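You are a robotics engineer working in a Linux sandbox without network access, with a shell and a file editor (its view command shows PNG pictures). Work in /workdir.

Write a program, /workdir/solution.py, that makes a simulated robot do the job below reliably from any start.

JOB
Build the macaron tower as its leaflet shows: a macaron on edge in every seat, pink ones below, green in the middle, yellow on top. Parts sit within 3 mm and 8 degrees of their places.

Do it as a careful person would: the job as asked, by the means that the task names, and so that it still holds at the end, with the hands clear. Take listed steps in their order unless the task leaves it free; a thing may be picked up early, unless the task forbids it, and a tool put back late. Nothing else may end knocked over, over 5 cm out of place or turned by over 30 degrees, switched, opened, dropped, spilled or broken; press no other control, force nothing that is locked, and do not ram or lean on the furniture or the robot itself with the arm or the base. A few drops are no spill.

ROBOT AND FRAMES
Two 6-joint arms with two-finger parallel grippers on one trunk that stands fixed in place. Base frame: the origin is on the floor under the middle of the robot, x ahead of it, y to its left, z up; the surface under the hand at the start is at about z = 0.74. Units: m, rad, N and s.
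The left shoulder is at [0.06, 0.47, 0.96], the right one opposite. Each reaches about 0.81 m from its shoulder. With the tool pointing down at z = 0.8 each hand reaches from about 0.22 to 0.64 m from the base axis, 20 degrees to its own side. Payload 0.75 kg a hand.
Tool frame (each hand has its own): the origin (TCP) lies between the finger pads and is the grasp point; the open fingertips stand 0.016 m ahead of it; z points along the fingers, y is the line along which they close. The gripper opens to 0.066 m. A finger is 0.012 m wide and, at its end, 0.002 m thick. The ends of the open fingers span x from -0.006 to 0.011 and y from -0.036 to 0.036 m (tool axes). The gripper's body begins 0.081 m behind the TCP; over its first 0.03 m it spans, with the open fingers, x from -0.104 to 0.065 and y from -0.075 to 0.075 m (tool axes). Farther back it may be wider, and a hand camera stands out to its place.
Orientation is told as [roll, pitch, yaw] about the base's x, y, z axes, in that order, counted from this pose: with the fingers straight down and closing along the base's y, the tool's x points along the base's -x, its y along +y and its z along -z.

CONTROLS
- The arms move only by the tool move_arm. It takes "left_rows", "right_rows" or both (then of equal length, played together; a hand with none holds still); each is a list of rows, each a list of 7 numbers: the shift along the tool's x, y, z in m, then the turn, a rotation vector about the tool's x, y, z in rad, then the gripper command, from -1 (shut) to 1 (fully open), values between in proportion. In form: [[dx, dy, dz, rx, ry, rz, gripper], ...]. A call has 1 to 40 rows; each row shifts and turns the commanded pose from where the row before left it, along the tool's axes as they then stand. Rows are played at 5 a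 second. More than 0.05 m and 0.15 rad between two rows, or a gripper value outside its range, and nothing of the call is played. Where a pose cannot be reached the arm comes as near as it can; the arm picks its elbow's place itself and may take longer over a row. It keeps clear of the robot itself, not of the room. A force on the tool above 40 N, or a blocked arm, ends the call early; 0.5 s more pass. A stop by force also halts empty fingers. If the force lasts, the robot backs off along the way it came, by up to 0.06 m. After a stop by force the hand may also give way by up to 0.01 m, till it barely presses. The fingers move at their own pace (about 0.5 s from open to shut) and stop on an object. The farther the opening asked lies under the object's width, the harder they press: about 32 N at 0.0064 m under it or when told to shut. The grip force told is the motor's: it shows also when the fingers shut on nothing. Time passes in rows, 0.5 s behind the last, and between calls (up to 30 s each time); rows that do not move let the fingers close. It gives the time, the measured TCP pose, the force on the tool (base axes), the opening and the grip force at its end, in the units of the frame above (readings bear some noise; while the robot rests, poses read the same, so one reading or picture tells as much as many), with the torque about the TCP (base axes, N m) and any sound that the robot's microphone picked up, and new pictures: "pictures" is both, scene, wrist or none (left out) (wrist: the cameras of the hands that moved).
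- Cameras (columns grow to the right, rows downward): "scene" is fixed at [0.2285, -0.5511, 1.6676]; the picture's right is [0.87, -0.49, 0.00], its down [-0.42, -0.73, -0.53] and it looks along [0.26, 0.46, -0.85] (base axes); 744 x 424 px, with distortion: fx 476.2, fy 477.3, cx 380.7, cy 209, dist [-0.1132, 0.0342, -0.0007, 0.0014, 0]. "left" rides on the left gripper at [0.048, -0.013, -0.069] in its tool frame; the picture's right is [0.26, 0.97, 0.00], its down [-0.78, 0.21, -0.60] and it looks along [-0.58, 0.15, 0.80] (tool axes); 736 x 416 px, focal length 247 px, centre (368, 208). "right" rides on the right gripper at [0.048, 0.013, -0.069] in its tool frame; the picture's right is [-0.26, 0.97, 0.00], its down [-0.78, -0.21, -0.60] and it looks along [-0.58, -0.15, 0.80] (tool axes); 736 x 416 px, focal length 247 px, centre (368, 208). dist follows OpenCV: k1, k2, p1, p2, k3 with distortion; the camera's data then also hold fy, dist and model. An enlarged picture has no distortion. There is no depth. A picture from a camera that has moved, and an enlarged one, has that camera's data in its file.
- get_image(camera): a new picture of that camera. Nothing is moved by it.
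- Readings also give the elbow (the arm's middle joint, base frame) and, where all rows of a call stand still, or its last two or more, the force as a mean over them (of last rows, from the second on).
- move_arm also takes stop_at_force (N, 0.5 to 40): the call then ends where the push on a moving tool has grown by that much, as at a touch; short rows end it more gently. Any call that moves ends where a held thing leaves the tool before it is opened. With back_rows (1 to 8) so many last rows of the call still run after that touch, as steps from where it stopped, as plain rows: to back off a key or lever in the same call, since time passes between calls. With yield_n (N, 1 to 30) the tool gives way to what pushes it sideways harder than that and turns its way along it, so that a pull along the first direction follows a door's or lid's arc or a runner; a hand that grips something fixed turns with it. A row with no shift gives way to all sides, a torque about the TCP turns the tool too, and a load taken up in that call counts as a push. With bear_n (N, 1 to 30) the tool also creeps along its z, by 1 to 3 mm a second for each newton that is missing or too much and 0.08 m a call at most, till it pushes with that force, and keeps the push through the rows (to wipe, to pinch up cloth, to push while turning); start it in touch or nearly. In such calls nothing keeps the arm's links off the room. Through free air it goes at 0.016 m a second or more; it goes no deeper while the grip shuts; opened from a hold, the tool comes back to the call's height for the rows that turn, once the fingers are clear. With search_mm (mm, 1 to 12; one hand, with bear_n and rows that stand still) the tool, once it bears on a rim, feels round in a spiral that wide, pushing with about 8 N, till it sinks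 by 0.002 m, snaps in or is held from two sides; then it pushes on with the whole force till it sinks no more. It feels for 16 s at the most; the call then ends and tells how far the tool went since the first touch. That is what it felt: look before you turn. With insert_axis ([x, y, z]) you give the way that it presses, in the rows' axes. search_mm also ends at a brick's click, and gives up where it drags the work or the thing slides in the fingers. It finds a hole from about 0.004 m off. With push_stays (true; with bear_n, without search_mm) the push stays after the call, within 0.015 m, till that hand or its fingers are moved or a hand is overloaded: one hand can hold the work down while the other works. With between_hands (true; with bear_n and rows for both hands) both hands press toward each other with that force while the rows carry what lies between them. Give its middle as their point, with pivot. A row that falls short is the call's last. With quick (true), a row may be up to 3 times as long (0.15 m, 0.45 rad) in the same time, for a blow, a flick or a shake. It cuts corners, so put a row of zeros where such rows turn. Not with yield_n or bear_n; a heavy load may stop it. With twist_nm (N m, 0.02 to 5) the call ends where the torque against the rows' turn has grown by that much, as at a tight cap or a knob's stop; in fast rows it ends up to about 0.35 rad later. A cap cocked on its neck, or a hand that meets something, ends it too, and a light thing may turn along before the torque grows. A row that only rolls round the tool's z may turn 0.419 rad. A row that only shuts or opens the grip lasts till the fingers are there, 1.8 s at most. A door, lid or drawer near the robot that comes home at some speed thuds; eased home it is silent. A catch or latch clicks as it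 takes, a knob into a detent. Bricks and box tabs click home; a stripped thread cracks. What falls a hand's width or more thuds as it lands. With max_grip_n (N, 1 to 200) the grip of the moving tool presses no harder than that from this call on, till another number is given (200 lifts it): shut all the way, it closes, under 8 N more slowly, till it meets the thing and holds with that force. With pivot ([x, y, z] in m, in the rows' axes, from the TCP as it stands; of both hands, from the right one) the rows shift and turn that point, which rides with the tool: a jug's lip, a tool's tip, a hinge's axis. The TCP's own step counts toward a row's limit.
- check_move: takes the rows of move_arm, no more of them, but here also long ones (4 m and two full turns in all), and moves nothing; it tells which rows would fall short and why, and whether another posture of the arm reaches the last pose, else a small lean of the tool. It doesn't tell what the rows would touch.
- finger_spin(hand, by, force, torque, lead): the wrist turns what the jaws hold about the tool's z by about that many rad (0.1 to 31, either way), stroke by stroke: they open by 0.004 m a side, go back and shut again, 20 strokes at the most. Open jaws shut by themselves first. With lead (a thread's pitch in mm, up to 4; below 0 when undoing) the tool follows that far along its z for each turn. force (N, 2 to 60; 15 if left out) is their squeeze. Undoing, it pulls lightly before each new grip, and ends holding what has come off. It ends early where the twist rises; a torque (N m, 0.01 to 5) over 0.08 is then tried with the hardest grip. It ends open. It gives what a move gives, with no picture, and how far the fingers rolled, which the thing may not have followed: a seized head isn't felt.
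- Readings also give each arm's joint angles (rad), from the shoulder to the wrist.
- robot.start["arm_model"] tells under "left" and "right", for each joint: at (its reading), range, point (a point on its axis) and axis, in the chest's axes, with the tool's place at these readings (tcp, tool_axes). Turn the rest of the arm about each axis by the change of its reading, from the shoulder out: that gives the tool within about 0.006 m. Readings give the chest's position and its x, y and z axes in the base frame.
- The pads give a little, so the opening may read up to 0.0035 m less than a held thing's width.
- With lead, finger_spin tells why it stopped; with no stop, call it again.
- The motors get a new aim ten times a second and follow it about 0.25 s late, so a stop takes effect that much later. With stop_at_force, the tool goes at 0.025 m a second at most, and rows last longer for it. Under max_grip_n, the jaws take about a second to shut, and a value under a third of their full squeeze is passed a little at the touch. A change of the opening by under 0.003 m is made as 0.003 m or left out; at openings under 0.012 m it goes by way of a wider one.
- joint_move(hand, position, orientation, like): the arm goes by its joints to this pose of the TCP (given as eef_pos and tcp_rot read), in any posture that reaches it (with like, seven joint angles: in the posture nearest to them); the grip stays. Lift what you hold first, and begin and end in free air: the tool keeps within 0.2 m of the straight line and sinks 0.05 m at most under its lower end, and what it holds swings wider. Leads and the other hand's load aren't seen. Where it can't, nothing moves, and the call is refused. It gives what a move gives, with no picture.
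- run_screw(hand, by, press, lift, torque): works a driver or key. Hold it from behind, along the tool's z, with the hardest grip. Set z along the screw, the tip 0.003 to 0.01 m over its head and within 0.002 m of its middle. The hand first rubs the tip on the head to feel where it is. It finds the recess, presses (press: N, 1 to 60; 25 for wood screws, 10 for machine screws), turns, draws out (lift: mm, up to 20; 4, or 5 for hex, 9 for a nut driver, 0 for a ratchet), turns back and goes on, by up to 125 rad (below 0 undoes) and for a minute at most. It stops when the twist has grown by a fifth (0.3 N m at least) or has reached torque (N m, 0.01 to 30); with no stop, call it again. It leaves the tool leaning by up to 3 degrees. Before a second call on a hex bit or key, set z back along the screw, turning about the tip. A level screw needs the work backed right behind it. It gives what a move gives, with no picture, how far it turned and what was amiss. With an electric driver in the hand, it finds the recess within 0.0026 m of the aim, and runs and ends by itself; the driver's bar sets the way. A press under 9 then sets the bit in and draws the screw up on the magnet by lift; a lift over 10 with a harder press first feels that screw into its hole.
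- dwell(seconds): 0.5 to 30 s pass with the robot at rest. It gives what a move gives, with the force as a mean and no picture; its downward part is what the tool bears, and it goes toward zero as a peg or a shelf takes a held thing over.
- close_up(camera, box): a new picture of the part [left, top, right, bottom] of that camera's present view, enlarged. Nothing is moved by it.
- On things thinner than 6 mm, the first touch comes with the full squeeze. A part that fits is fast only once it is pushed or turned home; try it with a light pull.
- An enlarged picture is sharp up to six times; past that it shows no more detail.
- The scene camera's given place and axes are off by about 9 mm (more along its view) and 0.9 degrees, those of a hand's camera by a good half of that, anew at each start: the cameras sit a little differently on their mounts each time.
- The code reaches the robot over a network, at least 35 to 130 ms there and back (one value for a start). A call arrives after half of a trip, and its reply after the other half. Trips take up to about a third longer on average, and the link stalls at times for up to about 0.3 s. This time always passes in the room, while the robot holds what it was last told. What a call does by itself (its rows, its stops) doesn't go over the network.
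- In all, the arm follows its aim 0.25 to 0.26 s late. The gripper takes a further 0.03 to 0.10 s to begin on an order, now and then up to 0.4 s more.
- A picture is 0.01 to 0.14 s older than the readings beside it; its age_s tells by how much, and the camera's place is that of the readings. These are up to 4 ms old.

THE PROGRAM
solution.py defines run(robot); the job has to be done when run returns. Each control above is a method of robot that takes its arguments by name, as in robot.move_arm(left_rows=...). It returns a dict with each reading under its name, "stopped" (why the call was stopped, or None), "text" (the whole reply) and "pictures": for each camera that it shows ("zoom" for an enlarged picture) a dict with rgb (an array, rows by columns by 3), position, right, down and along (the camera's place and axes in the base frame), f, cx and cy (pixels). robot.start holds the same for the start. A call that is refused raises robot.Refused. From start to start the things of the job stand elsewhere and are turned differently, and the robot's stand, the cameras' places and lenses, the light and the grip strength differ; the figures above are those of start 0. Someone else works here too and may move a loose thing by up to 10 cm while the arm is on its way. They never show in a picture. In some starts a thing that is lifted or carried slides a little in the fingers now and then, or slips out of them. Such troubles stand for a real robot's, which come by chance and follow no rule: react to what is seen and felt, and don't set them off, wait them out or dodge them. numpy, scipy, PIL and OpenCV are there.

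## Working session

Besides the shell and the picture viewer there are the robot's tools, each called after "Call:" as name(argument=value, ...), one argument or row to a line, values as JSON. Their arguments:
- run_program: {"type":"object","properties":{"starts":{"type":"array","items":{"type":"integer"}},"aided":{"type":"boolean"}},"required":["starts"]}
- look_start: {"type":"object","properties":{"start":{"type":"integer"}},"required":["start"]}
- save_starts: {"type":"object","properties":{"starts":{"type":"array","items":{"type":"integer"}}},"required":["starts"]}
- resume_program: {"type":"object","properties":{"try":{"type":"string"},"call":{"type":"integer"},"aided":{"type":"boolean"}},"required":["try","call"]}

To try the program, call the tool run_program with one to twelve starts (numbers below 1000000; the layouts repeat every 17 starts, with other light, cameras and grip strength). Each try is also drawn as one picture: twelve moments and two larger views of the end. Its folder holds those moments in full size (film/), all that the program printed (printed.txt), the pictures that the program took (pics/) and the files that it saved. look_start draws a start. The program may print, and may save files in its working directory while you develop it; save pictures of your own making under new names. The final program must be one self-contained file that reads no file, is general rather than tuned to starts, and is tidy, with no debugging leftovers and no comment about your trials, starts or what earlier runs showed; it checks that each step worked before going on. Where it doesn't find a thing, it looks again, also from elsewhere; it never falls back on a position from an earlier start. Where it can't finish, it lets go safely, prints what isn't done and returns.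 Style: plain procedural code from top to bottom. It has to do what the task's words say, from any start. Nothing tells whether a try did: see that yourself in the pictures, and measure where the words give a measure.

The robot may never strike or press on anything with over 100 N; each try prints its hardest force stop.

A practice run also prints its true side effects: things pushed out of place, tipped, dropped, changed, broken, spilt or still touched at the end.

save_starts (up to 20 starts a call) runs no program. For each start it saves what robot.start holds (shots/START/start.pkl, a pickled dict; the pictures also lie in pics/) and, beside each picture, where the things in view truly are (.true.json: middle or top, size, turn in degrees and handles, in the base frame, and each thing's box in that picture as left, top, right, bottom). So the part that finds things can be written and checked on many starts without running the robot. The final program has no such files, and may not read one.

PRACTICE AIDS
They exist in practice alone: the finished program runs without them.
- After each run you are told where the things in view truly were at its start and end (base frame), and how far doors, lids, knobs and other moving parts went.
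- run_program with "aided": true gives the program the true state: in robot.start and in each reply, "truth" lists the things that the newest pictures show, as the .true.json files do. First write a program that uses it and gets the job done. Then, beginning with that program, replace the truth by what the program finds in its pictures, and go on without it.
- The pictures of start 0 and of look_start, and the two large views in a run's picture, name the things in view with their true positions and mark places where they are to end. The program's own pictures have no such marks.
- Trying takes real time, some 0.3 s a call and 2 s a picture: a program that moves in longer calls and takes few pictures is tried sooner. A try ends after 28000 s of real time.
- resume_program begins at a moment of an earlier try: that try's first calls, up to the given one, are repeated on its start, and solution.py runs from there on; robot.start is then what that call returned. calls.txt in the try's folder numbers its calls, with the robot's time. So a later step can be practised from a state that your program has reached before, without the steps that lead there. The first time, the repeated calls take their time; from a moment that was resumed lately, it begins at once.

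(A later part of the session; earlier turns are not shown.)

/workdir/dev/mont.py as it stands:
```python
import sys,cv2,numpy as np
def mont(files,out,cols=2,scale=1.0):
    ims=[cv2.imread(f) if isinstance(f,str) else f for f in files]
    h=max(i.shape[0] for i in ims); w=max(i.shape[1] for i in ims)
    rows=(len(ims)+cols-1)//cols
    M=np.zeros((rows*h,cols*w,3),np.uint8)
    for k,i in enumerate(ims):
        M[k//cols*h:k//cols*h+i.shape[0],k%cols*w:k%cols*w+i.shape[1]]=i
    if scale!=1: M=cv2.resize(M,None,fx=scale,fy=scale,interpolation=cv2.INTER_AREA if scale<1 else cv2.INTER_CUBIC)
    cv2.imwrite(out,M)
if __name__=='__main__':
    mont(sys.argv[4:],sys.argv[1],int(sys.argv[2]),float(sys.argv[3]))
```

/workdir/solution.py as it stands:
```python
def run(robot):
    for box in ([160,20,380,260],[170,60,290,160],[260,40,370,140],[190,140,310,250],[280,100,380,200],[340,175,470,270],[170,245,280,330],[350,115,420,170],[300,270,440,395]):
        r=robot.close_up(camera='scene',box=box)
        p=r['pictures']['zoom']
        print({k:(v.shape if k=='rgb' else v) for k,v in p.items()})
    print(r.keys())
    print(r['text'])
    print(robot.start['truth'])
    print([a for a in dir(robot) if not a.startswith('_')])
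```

View /workdir/dev/m1.jpg

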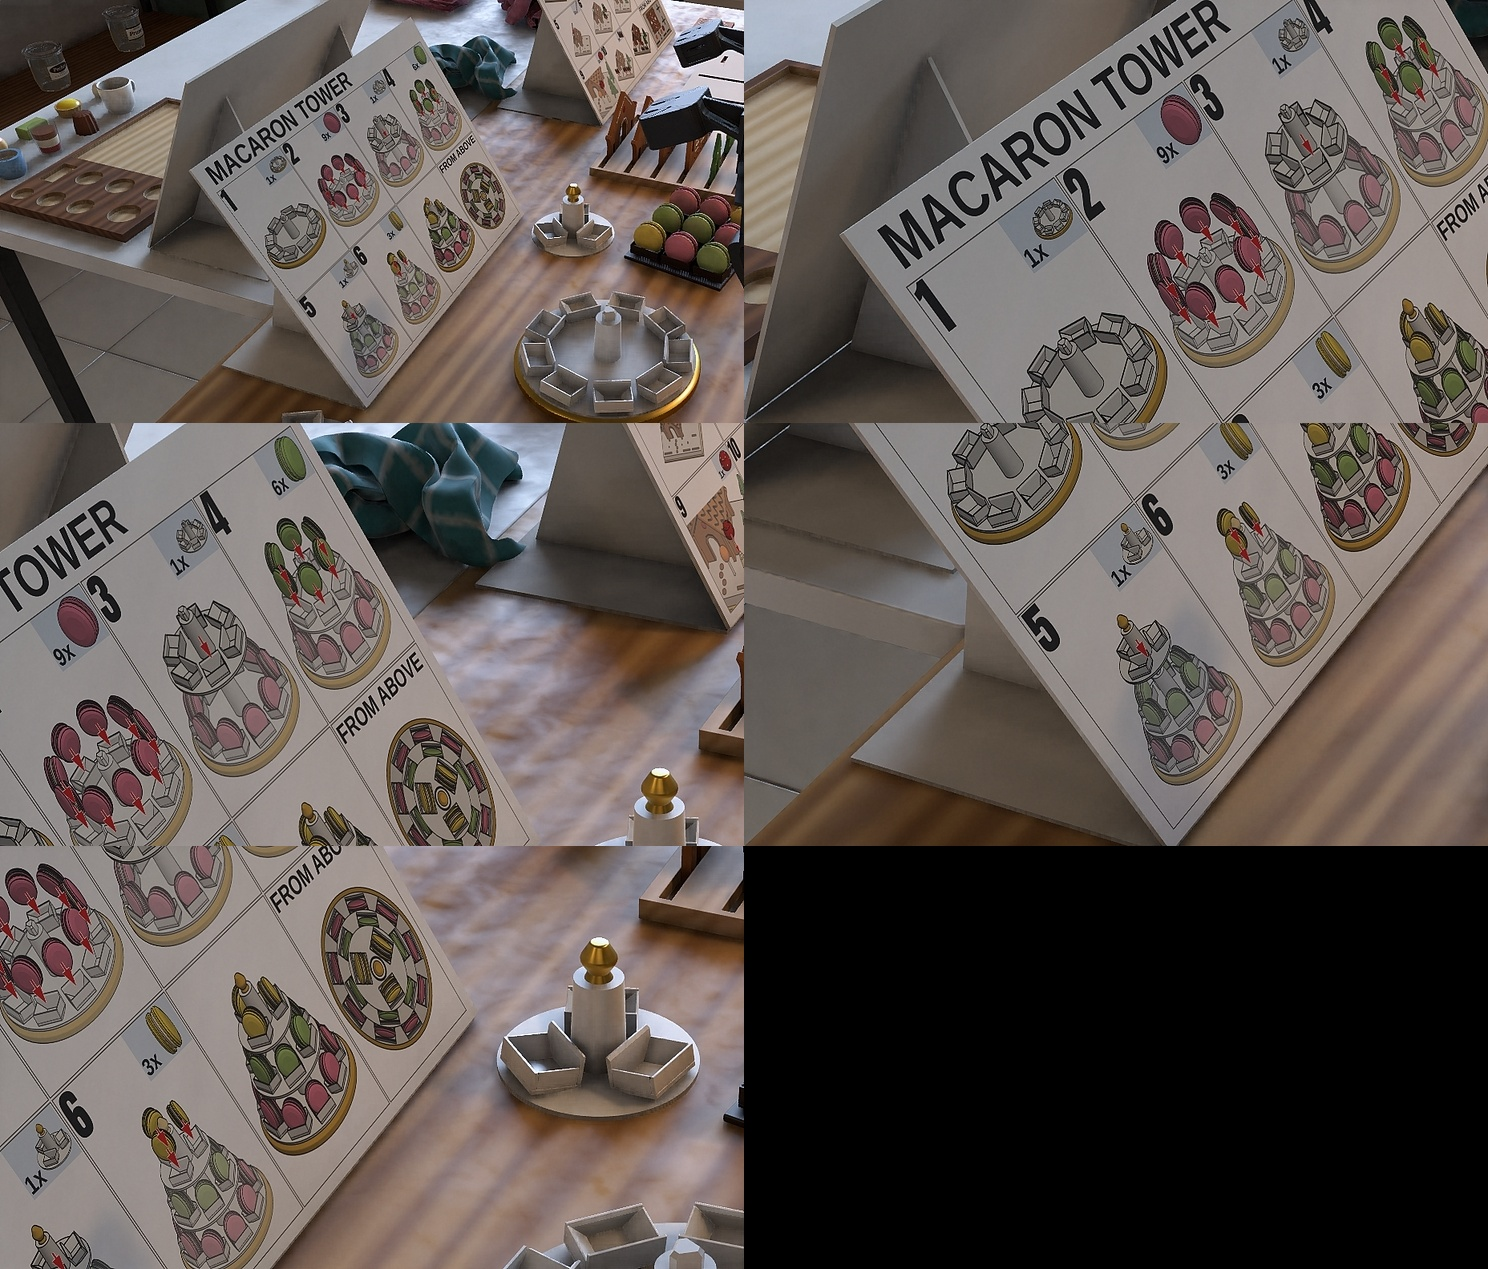

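```bash
cd /workdir; python3 dev/mont.py dev/m1.jpg 2 1.25 $(ls runs/003_start3/pics/*zoom*.png | tail -4)
```

```text
(no output)
```

View /workdir/dev/m1.jpg

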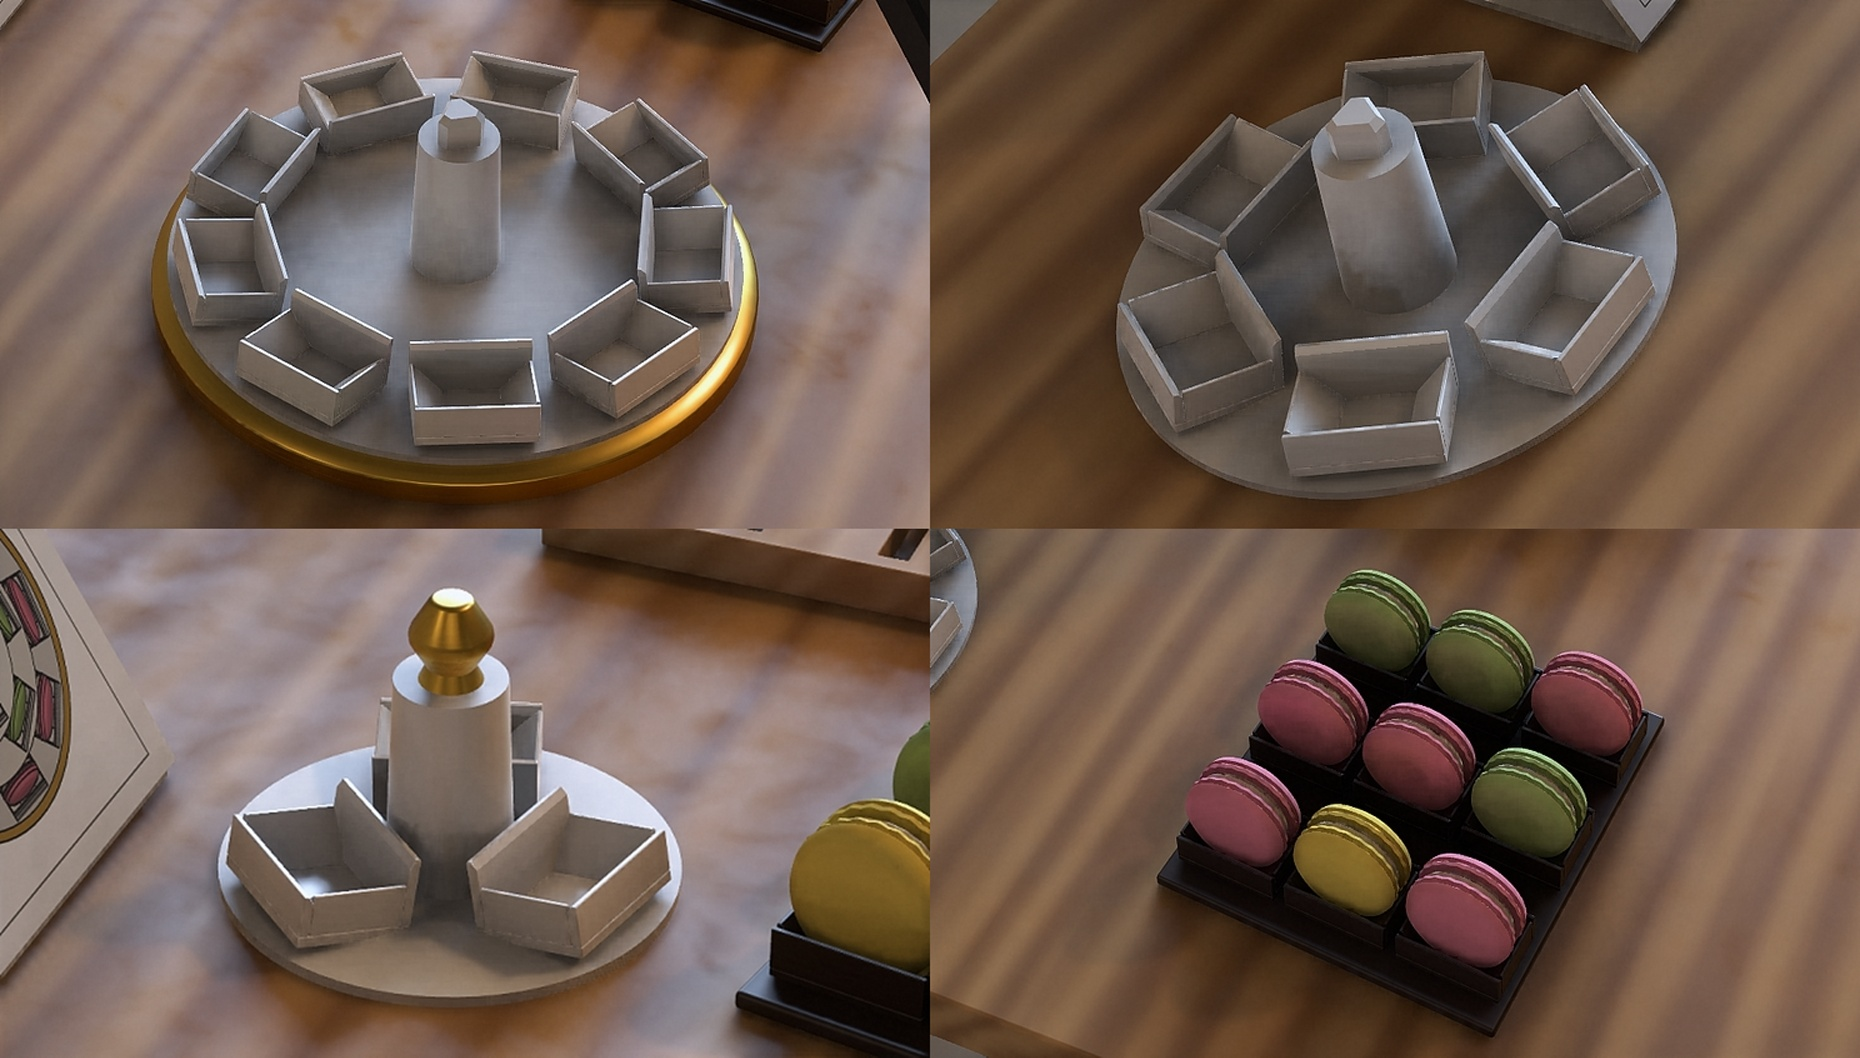

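```bash
cd /workdir
cat > dev/lib0.py <<'E'
import numpy as np, pickle
from scipy.spatial.transform import Rotation as Rot
R0=np.diag([-1.,1,-1])
def rot_of(rpy): return Rot.from_euler('xyz',rpy).as_matrix()@R0
def rpy_of(R): return Rot.from_matrix(R@R0).as_euler('xyz')
def rv(v): return Rot.from_rotvec(v).as_matrix()
def lg(R): return Rot.from_matrix(R).as_rotvec()
LOG=[]
class Arm: pass
def mk(robot):
    A={}
    for h in ('left','right'):
        a=Arm(); a.h=h; a.p=np.array(robot.start[h+'_eef_pos']); a.R=rot_of(robot.start[h+'_tcp_rot']); a.g=1.0; a.robot=robot; A[h]=a
    return A
def rows_to(a,p,R,g=None,step=0.03,astep=0.12,hold=0):
    if g is not None: a.g=g
    d=np.array(p)-a.p; w=lg(a.R.T@R)
    n=int(max(1,np.ceil(np.linalg.norm(d)/step),np.ceil(np.linalg.norm(w)/astep)))
    rows=[]
    for i in range(n):
        rows.append([*map(float,a.R.T@d/n),*map(float,w/n),a.g]); a.R=a.R@rv(w/n)
    a.p=np.array(p,float)
    return rows+[[0,0,0,0,0,0,a.g]]*hold
def go(a,p,R,g=None,step=0.03,astep=0.12,hold=0,tag='',**kw):
    rows=rows_to(a,p,R,g,step,astep,hold)
    for i in range(0,len(rows),40):
        r=a.robot.move_arm(**{a.h+'_rows':rows[i:i+40]},**(kw if i+40>=len(rows) else {k:v for k,v in kw.items() if k!='pictures'}))
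    h=a.h
    pm=np.array(r[h+'_eef_pos']); Rm=rot_of(r[h+'_tcp_rot'])
    print(tag,h,'t',r['clock'],'cmd',a.p.round(4),'err mm',((pm-a.p)*1e3).round(1),'deg',np.degrees(lg(Rm@a.R.T)).round(1),'F',r[h+'_force'],'open',r[h+'_opening'],r[h+'_gripper_force'],r['stopped'] or '')
    LOG.append(dict(tag=tag,h=h,cp=a.p.copy(),cR=a.R.copy(),r={k:v for k,v in r.items() if k!='pictures'}))
    return r
def truth(r,name): return [t for t in r['truth'] if t['name']==name]
def save(): pickle.dump(LOG,open('log.pkl','wb'))
E
cat > dev/e1.py <<'E'
def run(robot):
    A=mk(robot); a=A['left']; b=A['right']
    B=np.array(truth(robot.start,'tower base')[0]['centre'])
    go(b,[0.3,-0.35,1.0],rot_of([0,0,0]))
    go(a,a.p,a.R,tag='zero'); r=go(a,a.p,a.R,tag='zero'); print(r['text'])
    # views of the base
    for k,(yaw,dz,off) in enumerate([(0,0.15,-0.03),(-0.9,0.15,-0.03),(-1.8,0.15,-0.03),(0.9,0.15,-0.03),(0,0.10,-0.07),(-0.9,0.10,-0.07)]):
        R=rot_of([0,0,yaw]); p=np.array([B[0],B[1],0.74+dz+0.02])-R[:,0]*off
        r=go(a,p,R,tag='view%d'%k,pictures='wrist')
        robot.close_up(camera='left',box=[184,30,552,238])
    for g in (0,-0.3,-1): go(a,a.p,a.R,g=g,hold=3,pictures='wrist',tag='grip')
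    # small steps
    for d in [(0.001,0,0)]*4+[(-0.001,0,0)]*6+[(0,0.001,0)]*4+[(0,-0.001,0)]*6+[(0,0,0.001)]*6+[(0,0,-0.001)]*8:
        go(a,a.p+d,a.R,tag='small')
    save()
E
cat dev/lib0.py dev/e1.py > solution.py
```

```text
(no output)
```

Call:
run_program(
  starts=[2],
  aided=true,
)

```text
start 2: the program ran to its end; ended at 55 s after 52 calls; force stops 0; side effects: none; picture: runs/004_start2/film.png
truly, at the start (base frame, m): tower base middle [0.364, -0.013, 0.78], turned -103.0 degrees; middle tier middle [0.694, 0.295, 0.774], turned 144.0 degrees; top tier middle [0.637, -0.168, 0.779], turned -116.0 degrees; macaron middle [0.383, 0.292, 0.768], turned -178.0 degrees; macaron middle [0.386, 0.188, 0.768], turned -179.0 degrees; macaron middle [0.43, 0.242, 0.768], turned -178.0 degrees; macaron middle [0.475, 0.295, 0.768], turned -178.0 degrees; macaron middle [0.476, 0.243, 0.768], turned -178.0 degrees; macaron middle [0.413, -0.266, 0.768], turned 168.0 degrees; macaron middle [0.469, -0.225, 0.768], turned 168.0 degrees; macaron middle [0.448, -0.327, 0.768], turned 168.0 degrees; macaron middle [0.493, -0.336, 0.768], turned 168.0 degrees; macaron middle [0.384, 0.24, 0.768], turned -178.0 degrees; macaron middle [0.432, 0.19, 0.768], turned -178.0 degrees; macaron middle [0.478, 0.191, 0.768], turned -178.0 degrees; macaron middle [0.424, -0.215, 0.768], turned 168.0 degrees
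truly, at the end (base frame, m): tower base middle [0.364, -0.013, 0.78], turned -103.0 degrees; middle tier middle [0.694, 0.295, 0.774], turned 144.0 degrees; top tier middle [0.637, -0.168, 0.779], turned -116.0 degrees; macaron middle [0.386, 0.188, 0.768], turned -179.0 degrees; macaron middle [0.413, -0.266, 0.768], turned 168.0 degrees; macaron middle [0.469, -0.225, 0.768], turned 168.0 degrees; macaron middle [0.448, -0.327, 0.768], turned 168.0 degrees; macaron middle [0.493, -0.336, 0.768], turned 168.0 degrees; macaron middle [0.432, 0.19, 0.768], turned -178.0 degrees; macaron middle [0.478, 0.191, 0.768], turned -178.0 degrees; macaron middle [0.424, -0.215, 0.768], turned 168.0 degrees; macaron middle [0.458, -0.276, 0.768], turned 168.0 degrees; macaron middle [0.503, -0.285, 0.768], turned 168.0 degrees; macaron middle [0.403, -0.317, 0.768], turned 168.0 degrees; macaron middle [0.514, -0.234, 0.768], turned 168.0 degrees; macaron rack middle [0.43, 0.242, 0.749], turned -89.0 degrees
en 0.0 19.0 
small left t 38.9 cmd [0.3185 0.0448 0.86  ] err mm [ 1.   1.5 -7.7] deg [ 0.8  0.5 -0.1] F [2.2, -6.6, -2.4] open 0.0 19.1 
small left t 39.7 cmd [0.3185 0.0438 0.86  ] err mm [ 0.9  2.6 -7.6] deg [ 0.8  0.5 -0.1] F [1.9, -1.8, -2.6] open 0.0 19.0 
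small left t 40.6 cmd [0.3185 0.0428 0.86  ] err mm [ 1.2  3.5 -6.7] deg [ 0.8  0.5 -0.1] F [-0.9, 2.7, -2.9] open 0.0 18.5 
small left t 41.4 cmd [0.3185 0.0418 0.86  ] err mm [ 1.2  3.3 -4.4] deg [ 0.8  0.5 -0. ] F [-2.8, 3.7, -1.4] open 0.0 19.7 
small left t 42.3 cmd [0.3185 0.0408 0.86  ] err mm [ 1.1  4.1 -4.3] deg [ 0.8  0.5 -0. ] F [-0.7, 2.4, -1.7] open 0.0 18.5 
small left t 43.1 cmd [0.3185 0.0398 0.86  ] err mm [ 2.   2.7 -2.2] deg [ 0.6  0.3 -0.1] F [-2.9, 4.5, 0.1] open 0.0 18.9 
small left t 43.9 cmd [0.3185 0.0398 0.861 ] err mm [ 1.7  2.8 -2.4] deg [ 0.6  0.3 -0.1] F [-2.4, 5.4, -1.6] open 0.0 18.5 
small left t 44.8 cmd [0.3185 0.0398 0.862 ] err mm [ 1.4  2.7 -2.9] deg [ 0.6  0.3 -0.1] F [0.1, 1.9, -1.3] open 0.0 19.4 
small left t 45.6 cmd [0.3185 0.0398 0.863 ] err mm [ 1.4  2.8 -3.8] deg [ 0.7  0.5 -0.1] F [-1.0, 2.8, -1.2] open 0.0 19.6 
small left t 46.5 cmd [0.3185 0.0398 0.864 ] err mm [ 1.1  3.2 -4.6] deg [ 0.8  0.5 -0.1] F [-1.5, 3.7, -2.9] open 0.0 18.5 
small left t 47.3 cmd [0.3185 0.0398 0.865 ] err mm [ 1.1  3.  -5.4] deg [ 0.8  0.5 -0.1] F [-0.8, 1.9, -2.0] open 0.0 18.8 
small left t 48.2 cmd [0.3185 0.0398 0.866 ] err mm [ 0.9  3.3 -6.3] deg [ 0.9  0.6 -0.1] F [-0.5, 2.0, -1.8] open 0.0 19.2 
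small left t 49.0 cmd [0.3185 0.0398 0.865 ] err mm [ 1.1  3.2 -5.3] deg [ 0.9  0.6 -0.1] F [-1.3, 1.5, -2.4] open 0.0 18.8 
small left t 49.9 cmd [0.3185 0.0398 0.864 ] err mm [ 1.3  2.9 -4. ] deg [ 0.8  0.5 -0.1] F [-2.1, 4.7, 0.2] open 0.0 19.4 
small left t 50.7 cmd [0.3185 0.0398 0.863 ] err mm [ 1.9  1.7 -2.9] deg [ 0.5  0.2 -0.2] F [0.4, 0.0, -0.3] open 0.0 18.4 
small left t 51.5 cmd [0.3185 0.0398 0.862 ] err mm [ 2.   0.9 -1.8] deg [ 0.2  0.2 -0.1] F [-0.1, -0.4, -0.1] open 0.0 18.6 
small left t 52.4 cmd [0.3185 0.0398 0.861 ] err mm [ 2.   0.9 -0.8] deg [ 0.2  0.2 -0.1] F [-0.8, 1.6, -0.3] open 0.0 18.9 
small left t 53.2 cmd [0.3185 0.0398 0.86  ] err mm [2.  0.8 0.2] deg [ 0.2  0.2 -0.1] F [-0.4, 0.7, 0.3] open 0.0 19.3 
small left t 54.1 cmd [0.3185 0.0398 0.859 ] err mm [2.3 0.1 1.3] deg [-0.  -0.  -0.1] F [1.8, -1.0, 0.8] open 0.0 18.7 
small left t 54.9 cmd [0.3185 0.0398 0.858 ] err mm [ 2.4 -0.2  2.2] deg [-0.1 -0.1 -0.1] F [0.9, 1.2, 0.6] open 0.0 18.8
```

```bash
cd /workdir; head -52 runs/004_start2/printed.txt | cut -c1-170; ls runs/004_start2/pics | tr '\n' ' '; cd runs/004_start2/pics; python3 /workdir/dev/mont.py /workdir/dev/m1.jpg 2 1 $(ls *_left.png *_zoom.png | sort | sed -n 2,7p)
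```

```text
 right t 2.0 cmd [ 0.3  -0.35  1.  ] err mm [-0.3  0.6  1.2] deg [ 0.   0.2 -0.1] F [4.7, 2.8, 1.9] open 0.0659 0.0 
zero left t 2.9 cmd [0.3337 0.1163 0.987 ] err mm [-0.5 -0.5  0. ] deg [-0.1  0.2  0.1] F [-0.1, -0.3, 0.3] open 0.0659 0.0 
zero left t 3.7 cmd [0.3337 0.1163 0.987 ] err mm [-0.5 -0.5  0. ] deg [-0.1  0.2  0.1] F [-0.9, 1.1, -0.5] open 0.0659 0.2 
clock: 3.7
left_eef_pos: [0.3332, 0.1158, 0.987]
left_tcp_rot: [0.016, 0.017, -0.002]
left_force: [-0.9, 1.1, -0.5]
left_mean force: [-0.41, 0.15, 0.1]
left_ft_torque: [0.06, -0.02, 0.03]
left_opening: 0.0659
left_gripper_force: 0.2
left_joint angles: [0.911, 0.332, 0.0, 1.363, 0.005, 1.468, 0.908]
left_elbow: [0.1541, 0.348, 1.2239]
right_eef_pos: [0.299, -0.3498, 1.0008]
right_tcp_rot: [0.0, 0.004, 0.0]
right_force: [3.9, 3.1, 0.7]
right_mean force: [4.1, 2.94, 1.36]
right_ft_torque: [-0.04, 0.05, -0.05]
right_opening: 0.0659
right_gripper_force: 0.0
right_joint angles: [0.464, -0.278, 0.0, 2.063, 0.002, 1.36, 0.463]
right_elbow: [0.0381, -0.481, 1.2651]
left joints allow a turn about the tool's z of: [3.84, -2.094]
chest position: [-0.0001, -0.0003, 0.9601]
chest axes: [[1.0, 0.0, 0.0], [0.0, 1.0, 0.0], [0.0, 0.0, 1.0]]
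view0 left t 5.6 cmd [ 0.334 -0.013  0.91 ] err mm [1.  1.2 0.3] deg [ 0.3 -0.1 -0.1] F [-6.2, 10.4, -1.3] open 0.0659 0.0 
view1 left t 8.0 cmd [0.3454 0.0105 0.91  ] err mm [-2.4 -1.6 -8.4] deg [0.7 0.4 0.2] F [6.0, -10.9, 0.0] open 0.0659 0.0 
view2 left t 10.4 cmd [0.3708 0.0162 0.91  ] err mm [-2.  -0.9  1.8] deg [0.3 0.  0.2] F [-6.0, 9.0, -1.0] open 0.0659 0.1 
view3 left t 15.9 cmd [ 0.3454 -0.0365  0.91  ] err mm [5.  2.6 2.1] deg [ 0.3 -0.1 -0.3] F [-6.2, 11.3, -1.2] open 0.0659 0.0 
view4 left t 18.4 cmd [ 0.294 -0.013  0.86 ] err mm [ 3.1  2.1 -9.9] deg [1.  0.3 0.4] F [6.4, -9.5, -1.7] open 0.0659 0.0 
view5 left t 21.0 cmd [0.3205 0.0418 0.86  ] err mm [-2.  -0.6 -7.7] deg [1.  0.3 0.2] F [4.1, -7.4, -2.8] open 0.0659 0.0 
grip left t 22.9 cmd [0.3205 0.0418 0.86  ] err mm [-2.2 -0.5 -7.5] deg [ 0.7  0.2 -0.1] F [3.2, -5.1, -2.6] open 0.033 0.1 
grip left t 24.5 cmd [0.3205 0.0418 0.86  ] err mm [-1.7 -0.2 -7.2] deg [ 0.6  0.3 -0.1] F [3.0, -5.2, -1.6] open 0.0231 0.0 
grip left t 26.2 cmd [0.3205 0.0418 0.86  ] err mm [-2.3 -0.4 -7. ] deg [0.5 0.4 0. ] F [2.5, -5.6, -1.9] open 0.0 19.1 
small left t 27.1 cmd [0.3215 0.0418 0.86  ] err mm [-2.8  0.4 -6.9] deg [ 0.7  0.6 -0.1] F [1.0, -1.4, -1.4] open 0.0 19.4 
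small left t 27.9 cmd [0.3225 0.0418 0.86  ] err mm [-2.3  0.9 -5.7] deg [ 0.7  0.6 -0.1] F [-1.6, 2.6, -1.7] open 0.0 18.9 
small left t 28.8 cmd [0.3235 0.0418 0.86  ] err mm [-2.8  1.1 -5.5] deg [ 0.7  0.6 -0.1] F [-1.4, 0.7, -1.8] open 0.0 18.9 
small left t 29.6 cmd [0.3245 0.0418 0.86  ] err mm [-2.4  1.4 -4.3] deg [ 0.6  0.5 -0.1] F [-2.0, 2.8, -2.3] open 0.0 18.6 
small left t 30.4 cmd [0.3235 0.0418 0.86  ] err mm [-1.3  1.3 -4.1] deg [ 0.6  0.5 -0.1] F [-1.7, 0.9, -1.5] open 0.0 18.9 
small left t 31.3 cmd [0.3225 0.0418 0.86  ] err mm [-0.2  1.2 -4. ] deg [ 0.6  0.5 -0.1] F [-0.6, 1.3, -0.8] open 0.0 19.1 
small left t 32.1 cmd [0.3215 0.0418 0.86  ] err mm [ 1.   1.  -3.9] deg [ 0.5  0.4 -0.1] F [0.5, -0.8, -0.3] open 0.0 18.7 
small left t 33.0 cmd [0.3205 0.0418 0.86  ] err mm [ 2.3  0.5 -4.1] deg [ 0.3  0.4 -0.1] F [3.1, -5.4, -1.1] open 0.0 18.8 
small left t 33.8 cmd [0.3195 0.0418 0.86  ] err mm [ 3.5  0.7 -4.1] deg [ 0.4  0.3 -0.1] F [4.7, -5.8, -1.1] open 0.0 18.8 
small left t 34.6 cmd [0.3185 0.0418 0.86  ] err mm [ 3.8  0.6 -3.9] deg [0.5 0.4 0. ] F [4.5, -5.8, -1.1] open 0.0 18.6 
small left t 35.5 cmd [0.3185 0.0428 0.86  ] err mm [ 3.1  0.5 -5.6] deg [0.5 0.4 0. ] F [3.9, -7.0, -1.9] open 0.0 18.9 
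small left t 36.4 cmd [0.3185 0.0438 0.86  ] err mm [ 1.9  1.1 -7.9] deg [ 0.8  0.5 -0.1] F [5.3, -8.0, -2.8] open 0.0 18.8 
small left t 37.2 cmd [0.3185 0.0448 0.86  ] err mm [ 1.7  0.7 -7.6] deg [ 0.8  0.5 -0.1] F [4.8, -8.7, -2.2] open 0.0 18.3 
small left t 38.0 cmd [0.3185 0.0458 0.86  ] err mm [ 1.1  0.4 -7.8] deg [ 0.8  0.5 -0.1] F [5.2, -7.6, -2.7] open 0.0 19.0 
small left t 38.9 cmd [0.3185 0.0448 0.86  ] err mm [ 1.   1.5 -7.7] deg [ 0.8  0.5 -0.1] F [2.2, -6.6, -2.4] open 0.0 19.1 
small left t 39.7 cmd [0.3185 0.0438 0.86  ] err mm [ 0.9  2.6 -7.6] deg [ 0.8  0.5 -0.1] F [1.9, -1.8, -2.6] open 0.0 19.0 
small left t 40.6 cmd [0.3185 0.0428 0.86  ] err mm [ 1.2  3.5 -6.7] deg [ 0.8  0.5 -0.1] F [-0.9, 2.7, -2.9] open 0.0 18.5 
small left t 41.4 cmd [0.3185 0.0418 0.86  ] err mm [ 1.2  3.3 -4.4] deg [ 0.8  0.5 -0. ] F [-2.8, 3.7, -1.4] open 0.0 19.7 
000_left.json 000_left.png 000_right.json 000_right.png 000_scene.json 000_scene.png 004_left.json 004_left.png 006_zoom.json 006_zoom.png 007_left.json 007_left.png 008_zoom.json 008_zoom.png 009_left.json 009_left.png 010_zoom.json 010_zoom.png 012_left.json 012_left.png 014_zoom.json 014_zoom.png 015_left.json 015_left.png 016_zoom.json 016_zoom.png 017_left.json 017_left.png 019_zoom.json 019_zoom.png 020_left.json 020_left.png 021_left.json 021_left.png 022_left.json 022_left.png 
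```

View /workdir/dev/m1.jpg

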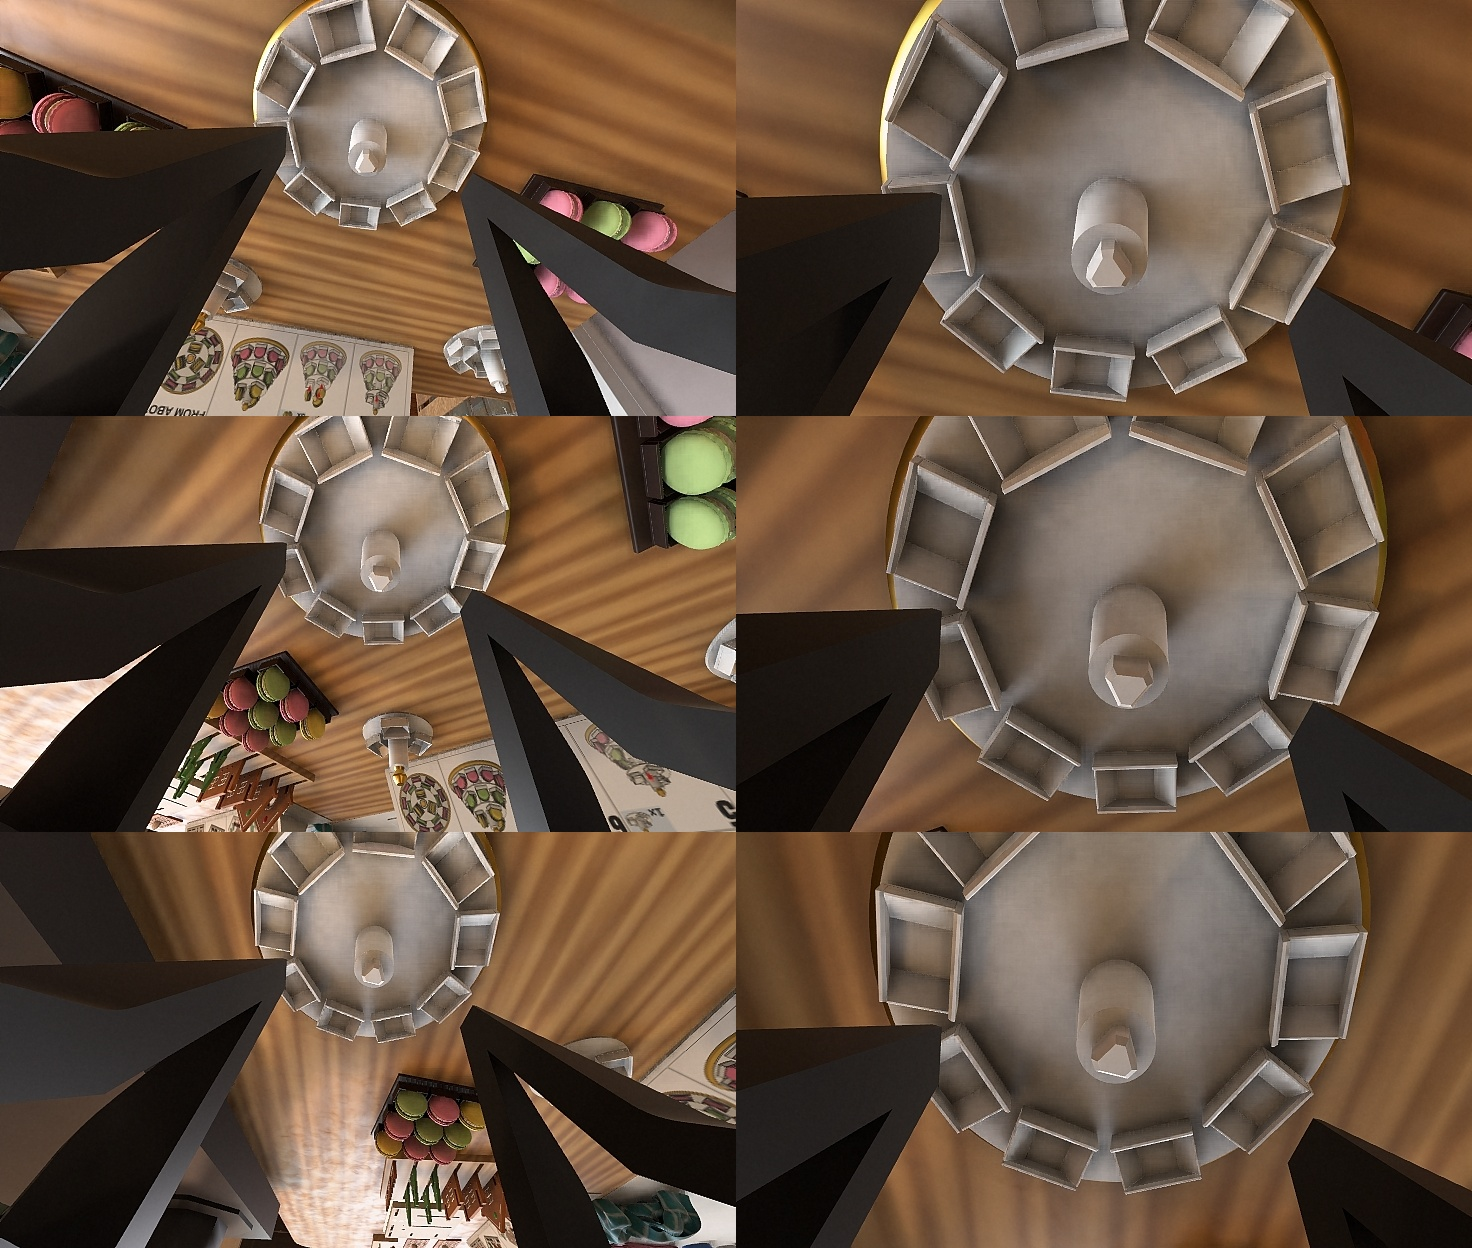

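```bash
cd /workdir; cat >> dev/lib0.py <<'E'
def Rz(a): return rv([0,0,a])
def Ry(a): return rv([0,a,0])
def Rx(a): return rv([a,0,0])
SH={'left':np.array([0.06,0.47,0.96]),'right':np.array([0.06,-0.47,0.96])}
def q6(h,q):
    s=-1 if h=='left' else 1
    return np.array([s*q[0],q[1],q[3],s*q[4],q[5],s*q[6]])
def fk(h,q):
    R=Rz(q[0])@Ry(q[1]+q[2])@Rz(q[3])@Ry(q[4])@Rz(q[5])
    p=SH[h]+Rz(q[0])@(Ry(q[1])@[0.06,0,0.3]+Ry(q[1]+q[2])@[0,0,0.3])+0.1997*R[:,2]
    return p,R
def ik(h,p,R):
    w=p-0.1997*R[:,2]-SH[h]; q1=np.arctan2(w[1],w[0]); r=np.hypot(w[0],w[1]); d=np.linalg.norm(w)
    L1=np.hypot(0.06,0.3); L2=0.3; a0=np.arctan2(0.06,0.3)
    c=(d*d-L1*L1-L2*L2)/(2*L1*L2)
    if abs(c)>1: return None
    e=np.arccos(c); q2=np.arctan2(r,w[2])-np.arctan2(L2*np.sin(e),L1+L2*np.cos(e))-a0; q3=e+a0
    M=(Rz(q1)@Ry(q2+q3)).T@R
    return np.array([q1,q2,q3,np.arctan2(M[1,2],M[0,2]),np.arccos(M[2,2]),np.arctan2(M[2,1],-M[2,0])])
E
python3 - <<'E'
import sys; sys.path.insert(0,'/workdir/dev')
from lib0 import *
import json
np.set_printoptions(precision=3,suppress=True,linewidth=160)
for s in range(17):
    d=pickle.load(open(f'/workdir/shots/{s}/start.pkl','rb'))
    T={}
    for c in ['scene','left','right']:
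        for t in json.load(open(f'/workdir/shots/{s}/pics/000_{c}.true.json'))['things']: T[t['name']]=np.array(t['centre'])
    o=[]
    for h in ('left','right'):
        p,R=fk(h,q6(h,d[h+'_joint angles'])); o.append(((p-d[h+'_eef_pos'])*1e3).round(1))
    D=lambda n,h: round(float(np.linalg.norm((T[n]-SH[h])[:2])),3)
    print(s,o,d['chest position'],d['arm_model']['left']['point'][1],d['arm_model']['left']['range'][1],'base',D('tower base','left'),D('tower base','right'),'mid',D('middle tier','left'),'top',D('top tier','right'))
L=pickle.load(open('/workdir/runs/004_start2/log.pkl','rb'))
for l in L[1:]:
    h=l['h']; q=q6(h,l['r'][h+'_joint angles']); qc=ik(h,l['cp'],l['cR']); print(l['tag'],qc,((q-qc)*1e3).round(0))
E
```

```text
0 [array([ 0.2, -0.2, -0.4]), array([ 0.5, -0.1,  0.4])] [-0.0001, -0.0002, 0.9601] [0.06, 0.47, 0.0] [-1.81514, 1.22173] base 0.799 0.677 mid 0.725 top 0.643
1 [array([ 0.4, -0.1, -0.4]), array([-0. ,  0.2, -0.2])] [-0.0002, 0.0001, 0.96] [0.06, 0.47, 0.0] [-1.81514, 1.22173] base 0.631 0.508 mid 0.726 top 0.628
2 [array([ 0.9, -0.2,  0.2]), array([ 0.1,  0.4, -0.6])] [-0.0001, -0.0003, 0.9601] [0.06, 0.47, 0.0] [-1.81514, 1.22173] base 0.571 0.549 mid 0.658 top 0.651
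3 [array([ 0.1, -0.9,  0.3]), array([ 0.3,  0.4, -0.2])] [0.0002, -0.0001, 0.9599] [0.06, 0.47, 0.0] [-1.81514, 1.22173] base 0.656 0.648 mid 0.713 top 0.63
4 [array([ 0.1, -0.4, -0. ]), array([-0. ,  0.7,  0.2])] [0.0001, 0.0001, 0.96] [0.06, 0.47, 0.0] [-1.81514, 1.22173] base 0.649 0.688 mid 0.711 top 0.606
5 [array([ 0.6, -0.3,  0.2]), array([ 0.6,  0.2, -0.3])] [-0.0001, 0.0001, 0.96] [0.06, 0.47, 0.0] [-1.81514, 1.22173] base 0.543 0.646 mid 0.706 top 0.658
6 [array([ 0.1, -0.6,  0.4]), array([-0.1,  0.3, -0.8])] [-0.0001, -0.0001, 0.9599] [0.06, 0.47, 0.0] [-1.81514, 1.22173] base 0.708 0.66 mid 0.752 top 0.641
7 [array([-0. , -0.6, -0. ]), array([0.3, 0.7, 0.4])] [-0.0001, 0.0, 0.96] [0.06, 0.47, 0.0] [-1.81514, 1.22173] base 0.679 0.505 mid 0.706 top 0.628
8 [array([ 0.1, -0.1, -0.3]), array([ 0.2,  0.2, -0.5])] [0.0002, 0.0001, 0.96] [0.06, 0.47, 0.0] [-1.81514, 1.22173] base 0.613 0.516 mid 0.689 top 0.589
9 [array([-0.1, -0.2, -0.4]), array([ 0.5,  0.4, -0.4])] [-0.0, -0.0001, 0.9601] [0.06, 0.47, 0.0] [-1.81514, 1.22173] base 0.661 0.788 mid 0.701 top 0.654
10 [array([ 0.3, -0.3,  0.1]), array([ 0.2,  0.4, -0. ])] [0.0001, -0.0002, 0.9599] [0.06, 0.47, 0.0] [-1.81514, 1.22173] base 0.544 0.722 mid 0.737 top 0.677
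11 [array([-0. , -0.9, -0.5]), array([0.2, 0.2, 0.4])] [-0.0002, -0.0, 0.9599] [0.06, 0.47, 0.0] [-1.81514, 1.22173] base 0.647 0.647 mid 0.704 top 0.679
12 [array([ 0. , -0.7, -0.2]), array([ 0.1,  0.3, -0.2])] [-0.0001, -0.0004, 0.96] [0.06, 0.47, 0.0] [-1.81514, 1.22173] base 0.542 0.645 mid 0.645 top 0.618
13 [array([ 0.7, -0. ,  0. ]), array([ 0.1,  0.3, -0.3])] [-0.0001, 0.0001, 0.9599] [0.06, 0.47, 0.0] [-1.81514, 1.22173] base 0.662 0.725 mid 0.653 top 0.694
14 [array([ 0.4, -0.2,  0.2]), array([0.6, 0.1, 0.1])] [-0.0001, 0.0001, 0.9601] [0.06, 0.47, 0.0] [-1.81514, 1.22173] base 0.568 0.75 mid 0.672 top 0.635
15 [array([ 0.3, -0.3, -0.3]), array([ 0.5,  0.2, -0. ])] [0.0, 0.0001, 0.9601] [0.06, 0.47, 0.0] [-1.81514, 1.22173] base 0.642 0.643 mid 0.595 top 0.613
16 [array([-0.1, -0.5, -0.1]), array([ 0.2, -0.1, -0.3])] [0.0003, 0.0, 0.9598] [0.06, 0.47, 0.0] [-1.81514, 1.22173] base 0.653 0.737 mid 0.637 top 0.616
zero [-0.912  0.331  1.366  0.     1.468 -0.909] [ 1.  1. -3. -5.  0.  1.]
zero [-0.912  0.331  1.366  0.     1.468 -0.909] [ 1.  1. -3. -5.  0.  1.]
view0 [-1.055  0.793  0.838 -0.     1.511 -1.055] [ 1.  3. -7.  3.  7.  4.]
view1 [-1.015  0.721  0.971 -0.     1.45  -0.115] [-6. 21. -9.  0.  2. -9.]
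view2 [-0.97   0.765  0.889 -0.     1.487  0.83 ] [ -6.   5. -13.   3.  14.  -8.]
view3 [-1.058  0.986  0.47  -0.     1.685 -1.958] [  7.  19. -42.   3.  27.  14.]
view4 [-1.12   0.745  1.095 -0.     1.301 -1.12 ] [  6.  26. -11.   2.   5.  -1.]
view5 [-1.024  0.616  1.332 -0.     1.194 -0.124] [ -6.  21.  -9.   5.   5. -10.]
grip [-1.024  0.616  1.332 -0.     1.194 -0.124] [-6. 18. -6.  3.  0. -5.]
grip [-1.024  0.616  1.332 -0.     1.194 -0.124] [-4. 18. -6.  0.  0. -2.]
grip [-1.024  0.616  1.332 -0.     1.194 -0.124] [-4. 18. -4. -2.  0. -2.]
small [-1.023  0.618  1.329 -0.     1.195 -0.123] [-3. 16. -1. -2.  2.  1.]
small [-1.021  0.619  1.326 -0.     1.196 -0.121] [-2. 15. -3. -2.  7.  2.]
small [-1.019  0.621  1.323 -0.     1.198 -0.119] [-4. 11.  0. -2.  5.  0.]
small [-1.017  0.623  1.32  -0.     1.199 -0.117] [-2.  9. -1. -2.  7.  2.]
small [-1.019  0.621  1.323 -0.     1.198 -0.119] [ 0. 11. -5. -2.  8.  4.]
small [-1.021  0.619  1.326 -0.     1.196 -0.121] [ 2. 13. -8. -2. 10.  6.]
small [-1.023  0.618  1.329 -0.     1.195 -0.123] [  4.  14. -11.  -2.   9.   8.]
small [-1.024  0.616  1.332 -0.     1.194 -0.124] [  5.  16. -14.  -2.   7.   9.]
small [-1.026  0.614  1.335 -0.     1.192 -0.126] [  7.  18. -17.   0.   9.  11.]
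small [-1.028  0.612  1.338 -0.     1.191 -0.128] [  7.  20. -19.   0.  10.   9.]
small [-1.027  0.61   1.344 -0.     1.188 -0.127] [  6.  22. -18.   0.   9.   8.]
small [-1.026  0.607  1.349 -0.     1.186 -0.126] [  5.  23. -14.   0.   6.   7.]
small [-1.025  0.604  1.354 -0.     1.184 -0.125] [  4.  24. -15.   0.   8.   6.]
small [-1.023  0.601  1.359 -0.     1.182 -0.123] [  2.  26. -15.   0.   8.   4.]
small [-1.025  0.604  1.354 -0.     1.184 -0.125] [  4.  21. -10.   0.   6.   6.]
small [-1.026  0.607  1.349 -0.     1.186 -0.126] [ 5. 18. -5.  0.  4.  7.]
small [-1.027  0.61   1.344 -0.     1.188 -0.127] [ 6. 15. -4.  0.  8.  8.]
small [-1.028  0.612  1.338 -0.     1.191 -0.128] [ 5. 13. -5.  0.  8.  8.]
small [-1.029  0.615  1.333 -0.     1.193 -0.129] [ 6. 10. -0.  0.  6.  9.]
small [-1.03   0.618  1.328 -0.     1.195 -0.13 ] [ 7.  7. -3.  0.  8. 10.]
small [-1.03   0.617  1.327 -0.     1.198 -0.13 ] [ 5.  8. -4.  0.  8.  8.]
small [-1.03   0.616  1.326 -0.     1.2   -0.13 ] [ 5.  9. -5.  0. 10.  8.]
small [-1.03   0.614  1.324 -0.     1.203 -0.13 ] [ 5. 11. -5.  0.  8.  8.]
small [-1.03   0.613  1.323 -0.     1.205 -0.13 ] [ 5. 12. -4.  0.  8.  8.]
small [-1.03   0.612  1.322 -0.     1.208 -0.13 ] [ 5. 13. -3.  0.  7.  8.]
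small [-1.03   0.61   1.321 -0.     1.211 -0.13 ] [ 5. 15. -2.  0.  5.  8.]
small [-1.03   0.612  1.322 -0.     1.208 -0.13 ] [ 5. 13. -3.  0.  8.  8.]
small [-1.03   0.613  1.323 -0.     1.205 -0.13 ] [ 5. 12. -5.  0. 11.  8.]
small [-1.03   0.614  1.324 -0.     1.203 -0.13 ] [ 5. 11. -6.  0.  7.  8.]
small [-1.03   0.616  1.326 -0.     1.2   -0.13 ] [ 5.  9. -8.  0.  6.  8.]
small [-1.03   0.617  1.327 -0.     1.198 -0.13 ] [ 5.  8. -9.  0.  8.  8.]
small [-1.03   0.618  1.328 -0.     1.195 -0.13 ] [  5.   7. -10.   0.  11.   8.]
small [-1.03   0.619  1.329 -0.     1.193 -0.13 ] [  4.   6. -11.   0.   8.   8.]
small [-1.03   0.621  1.33  -0.     1.19  -0.13 ] [  4.   4. -12.   0.   9.   8.]
```

```bash
cd /workdir; cat >> dev/lib0.py <<'E'
def tool(az,tilt,roll=0): return Rz(az)@Ry(-tilt)@R0@Rz(roll)
def azim(h,p): return np.arctan2(p[1]-SH[h][1],p[0]-SH[h][0])
def pix(pic,X):
    d=np.array(X)-pic['position']; z=d@pic['along']
    return np.array([pic['cx']+pic['f']*(d@pic['right'])/z,pic['cy']+pic['f']*(d@pic['down'])/z])
def zoom(robot,cam,pic,X,k):
    u=pix(pic,X); H,W=pic['rgb'].shape[:2]; w,h=W/k/2,H/k/2
    u=np.clip(u,[w,h],[W-w,H-h])
    return robot.close_up(camera=cam,box=[float(u[0]-w),float(u[1]-h),float(u[0]+w),float(u[1]+h)])
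E
cat > dev/e2.py <<'E'
def run(robot):
    A=mk(robot); a=A['left']; b=A['right']
    B,M,T=[np.array(truth(robot.start,n)[0]['centre']) for n in ('tower base','middle tier','top tier')]
    sc=robot.start['pictures']['scene']
    for X in (B+[0,0.08,-0.015],B+[0.07,0,-0.015],B+[0,0,0.02],M+[0,0,0.02],M+[-0.03,0.04,-0.02]): zoom(robot,'scene',sc,X,9)
    for arm,X in ((b,T),(a,M)):
        az=azim(arm.h,X)
        for tilt,back,roll,z in ((0.0,0.11,0,0.86),(0.5,0.05,0,0.86),(0.5,0.07,0.9,0.86),(0.5,0.07,-0.9,0.86),(0.8,0.03,2.9,0.87)):
            back+=0.03*(arm is a)
            R=tool(az,tilt,roll); p=np.array([X[0]-back*np.cos(az),X[1]-back*np.sin(az),z])
            r=go(arm,p,R,pictures='wrist',tag='view',step=0.04,astep=0.14)
            zoom(robot,arm.h,r['pictures'][arm.h],X,2)
        go(arm,[0.35,0.3*np.sign(SH[arm.h][1]),0.98],tool(0,0))
    az=azim('left',B); R=tool(az,0.45); p=np.array([B[0],B[1],0.797])
    go(a,p-R[:,2]*0.08,R,pictures='wrist')
    go(a,p,R,pictures='both',step=0.015)
    go(a,p,R,g=-1,hold=3,pictures='wrist')
    go(a,p+[0,0,0.03],R,step=0.01,hold=3,pictures='both')
    go(a,[0.35,0,0.827],R,step=0.02,hold=3,pictures='both')
    go(a,[0.35,0,0.797],R,step=0.01,hold=3)
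    go(a,a.p,R,g=1,hold=3)
    go(a,a.p-R[:,2]*0.1,R,pictures='both')
    m=[t for t in truth(robot.start,'macaron') if t['centre'][1]>0][2]
    R=tool(np.radians(m['yaw']-180),0); p=np.array(m['centre'])
    go(a,p+[0,0,0.13],R,g=0.3,pictures='wrist')
    go(a,p+[0,0,0.06],R,pictures='wrist')
    robot.close_up(camera='left',box=[184,30,552,238])
    save()
E
cat dev/lib0.py dev/e2.py > solution.py
```

```text
(no output)
```

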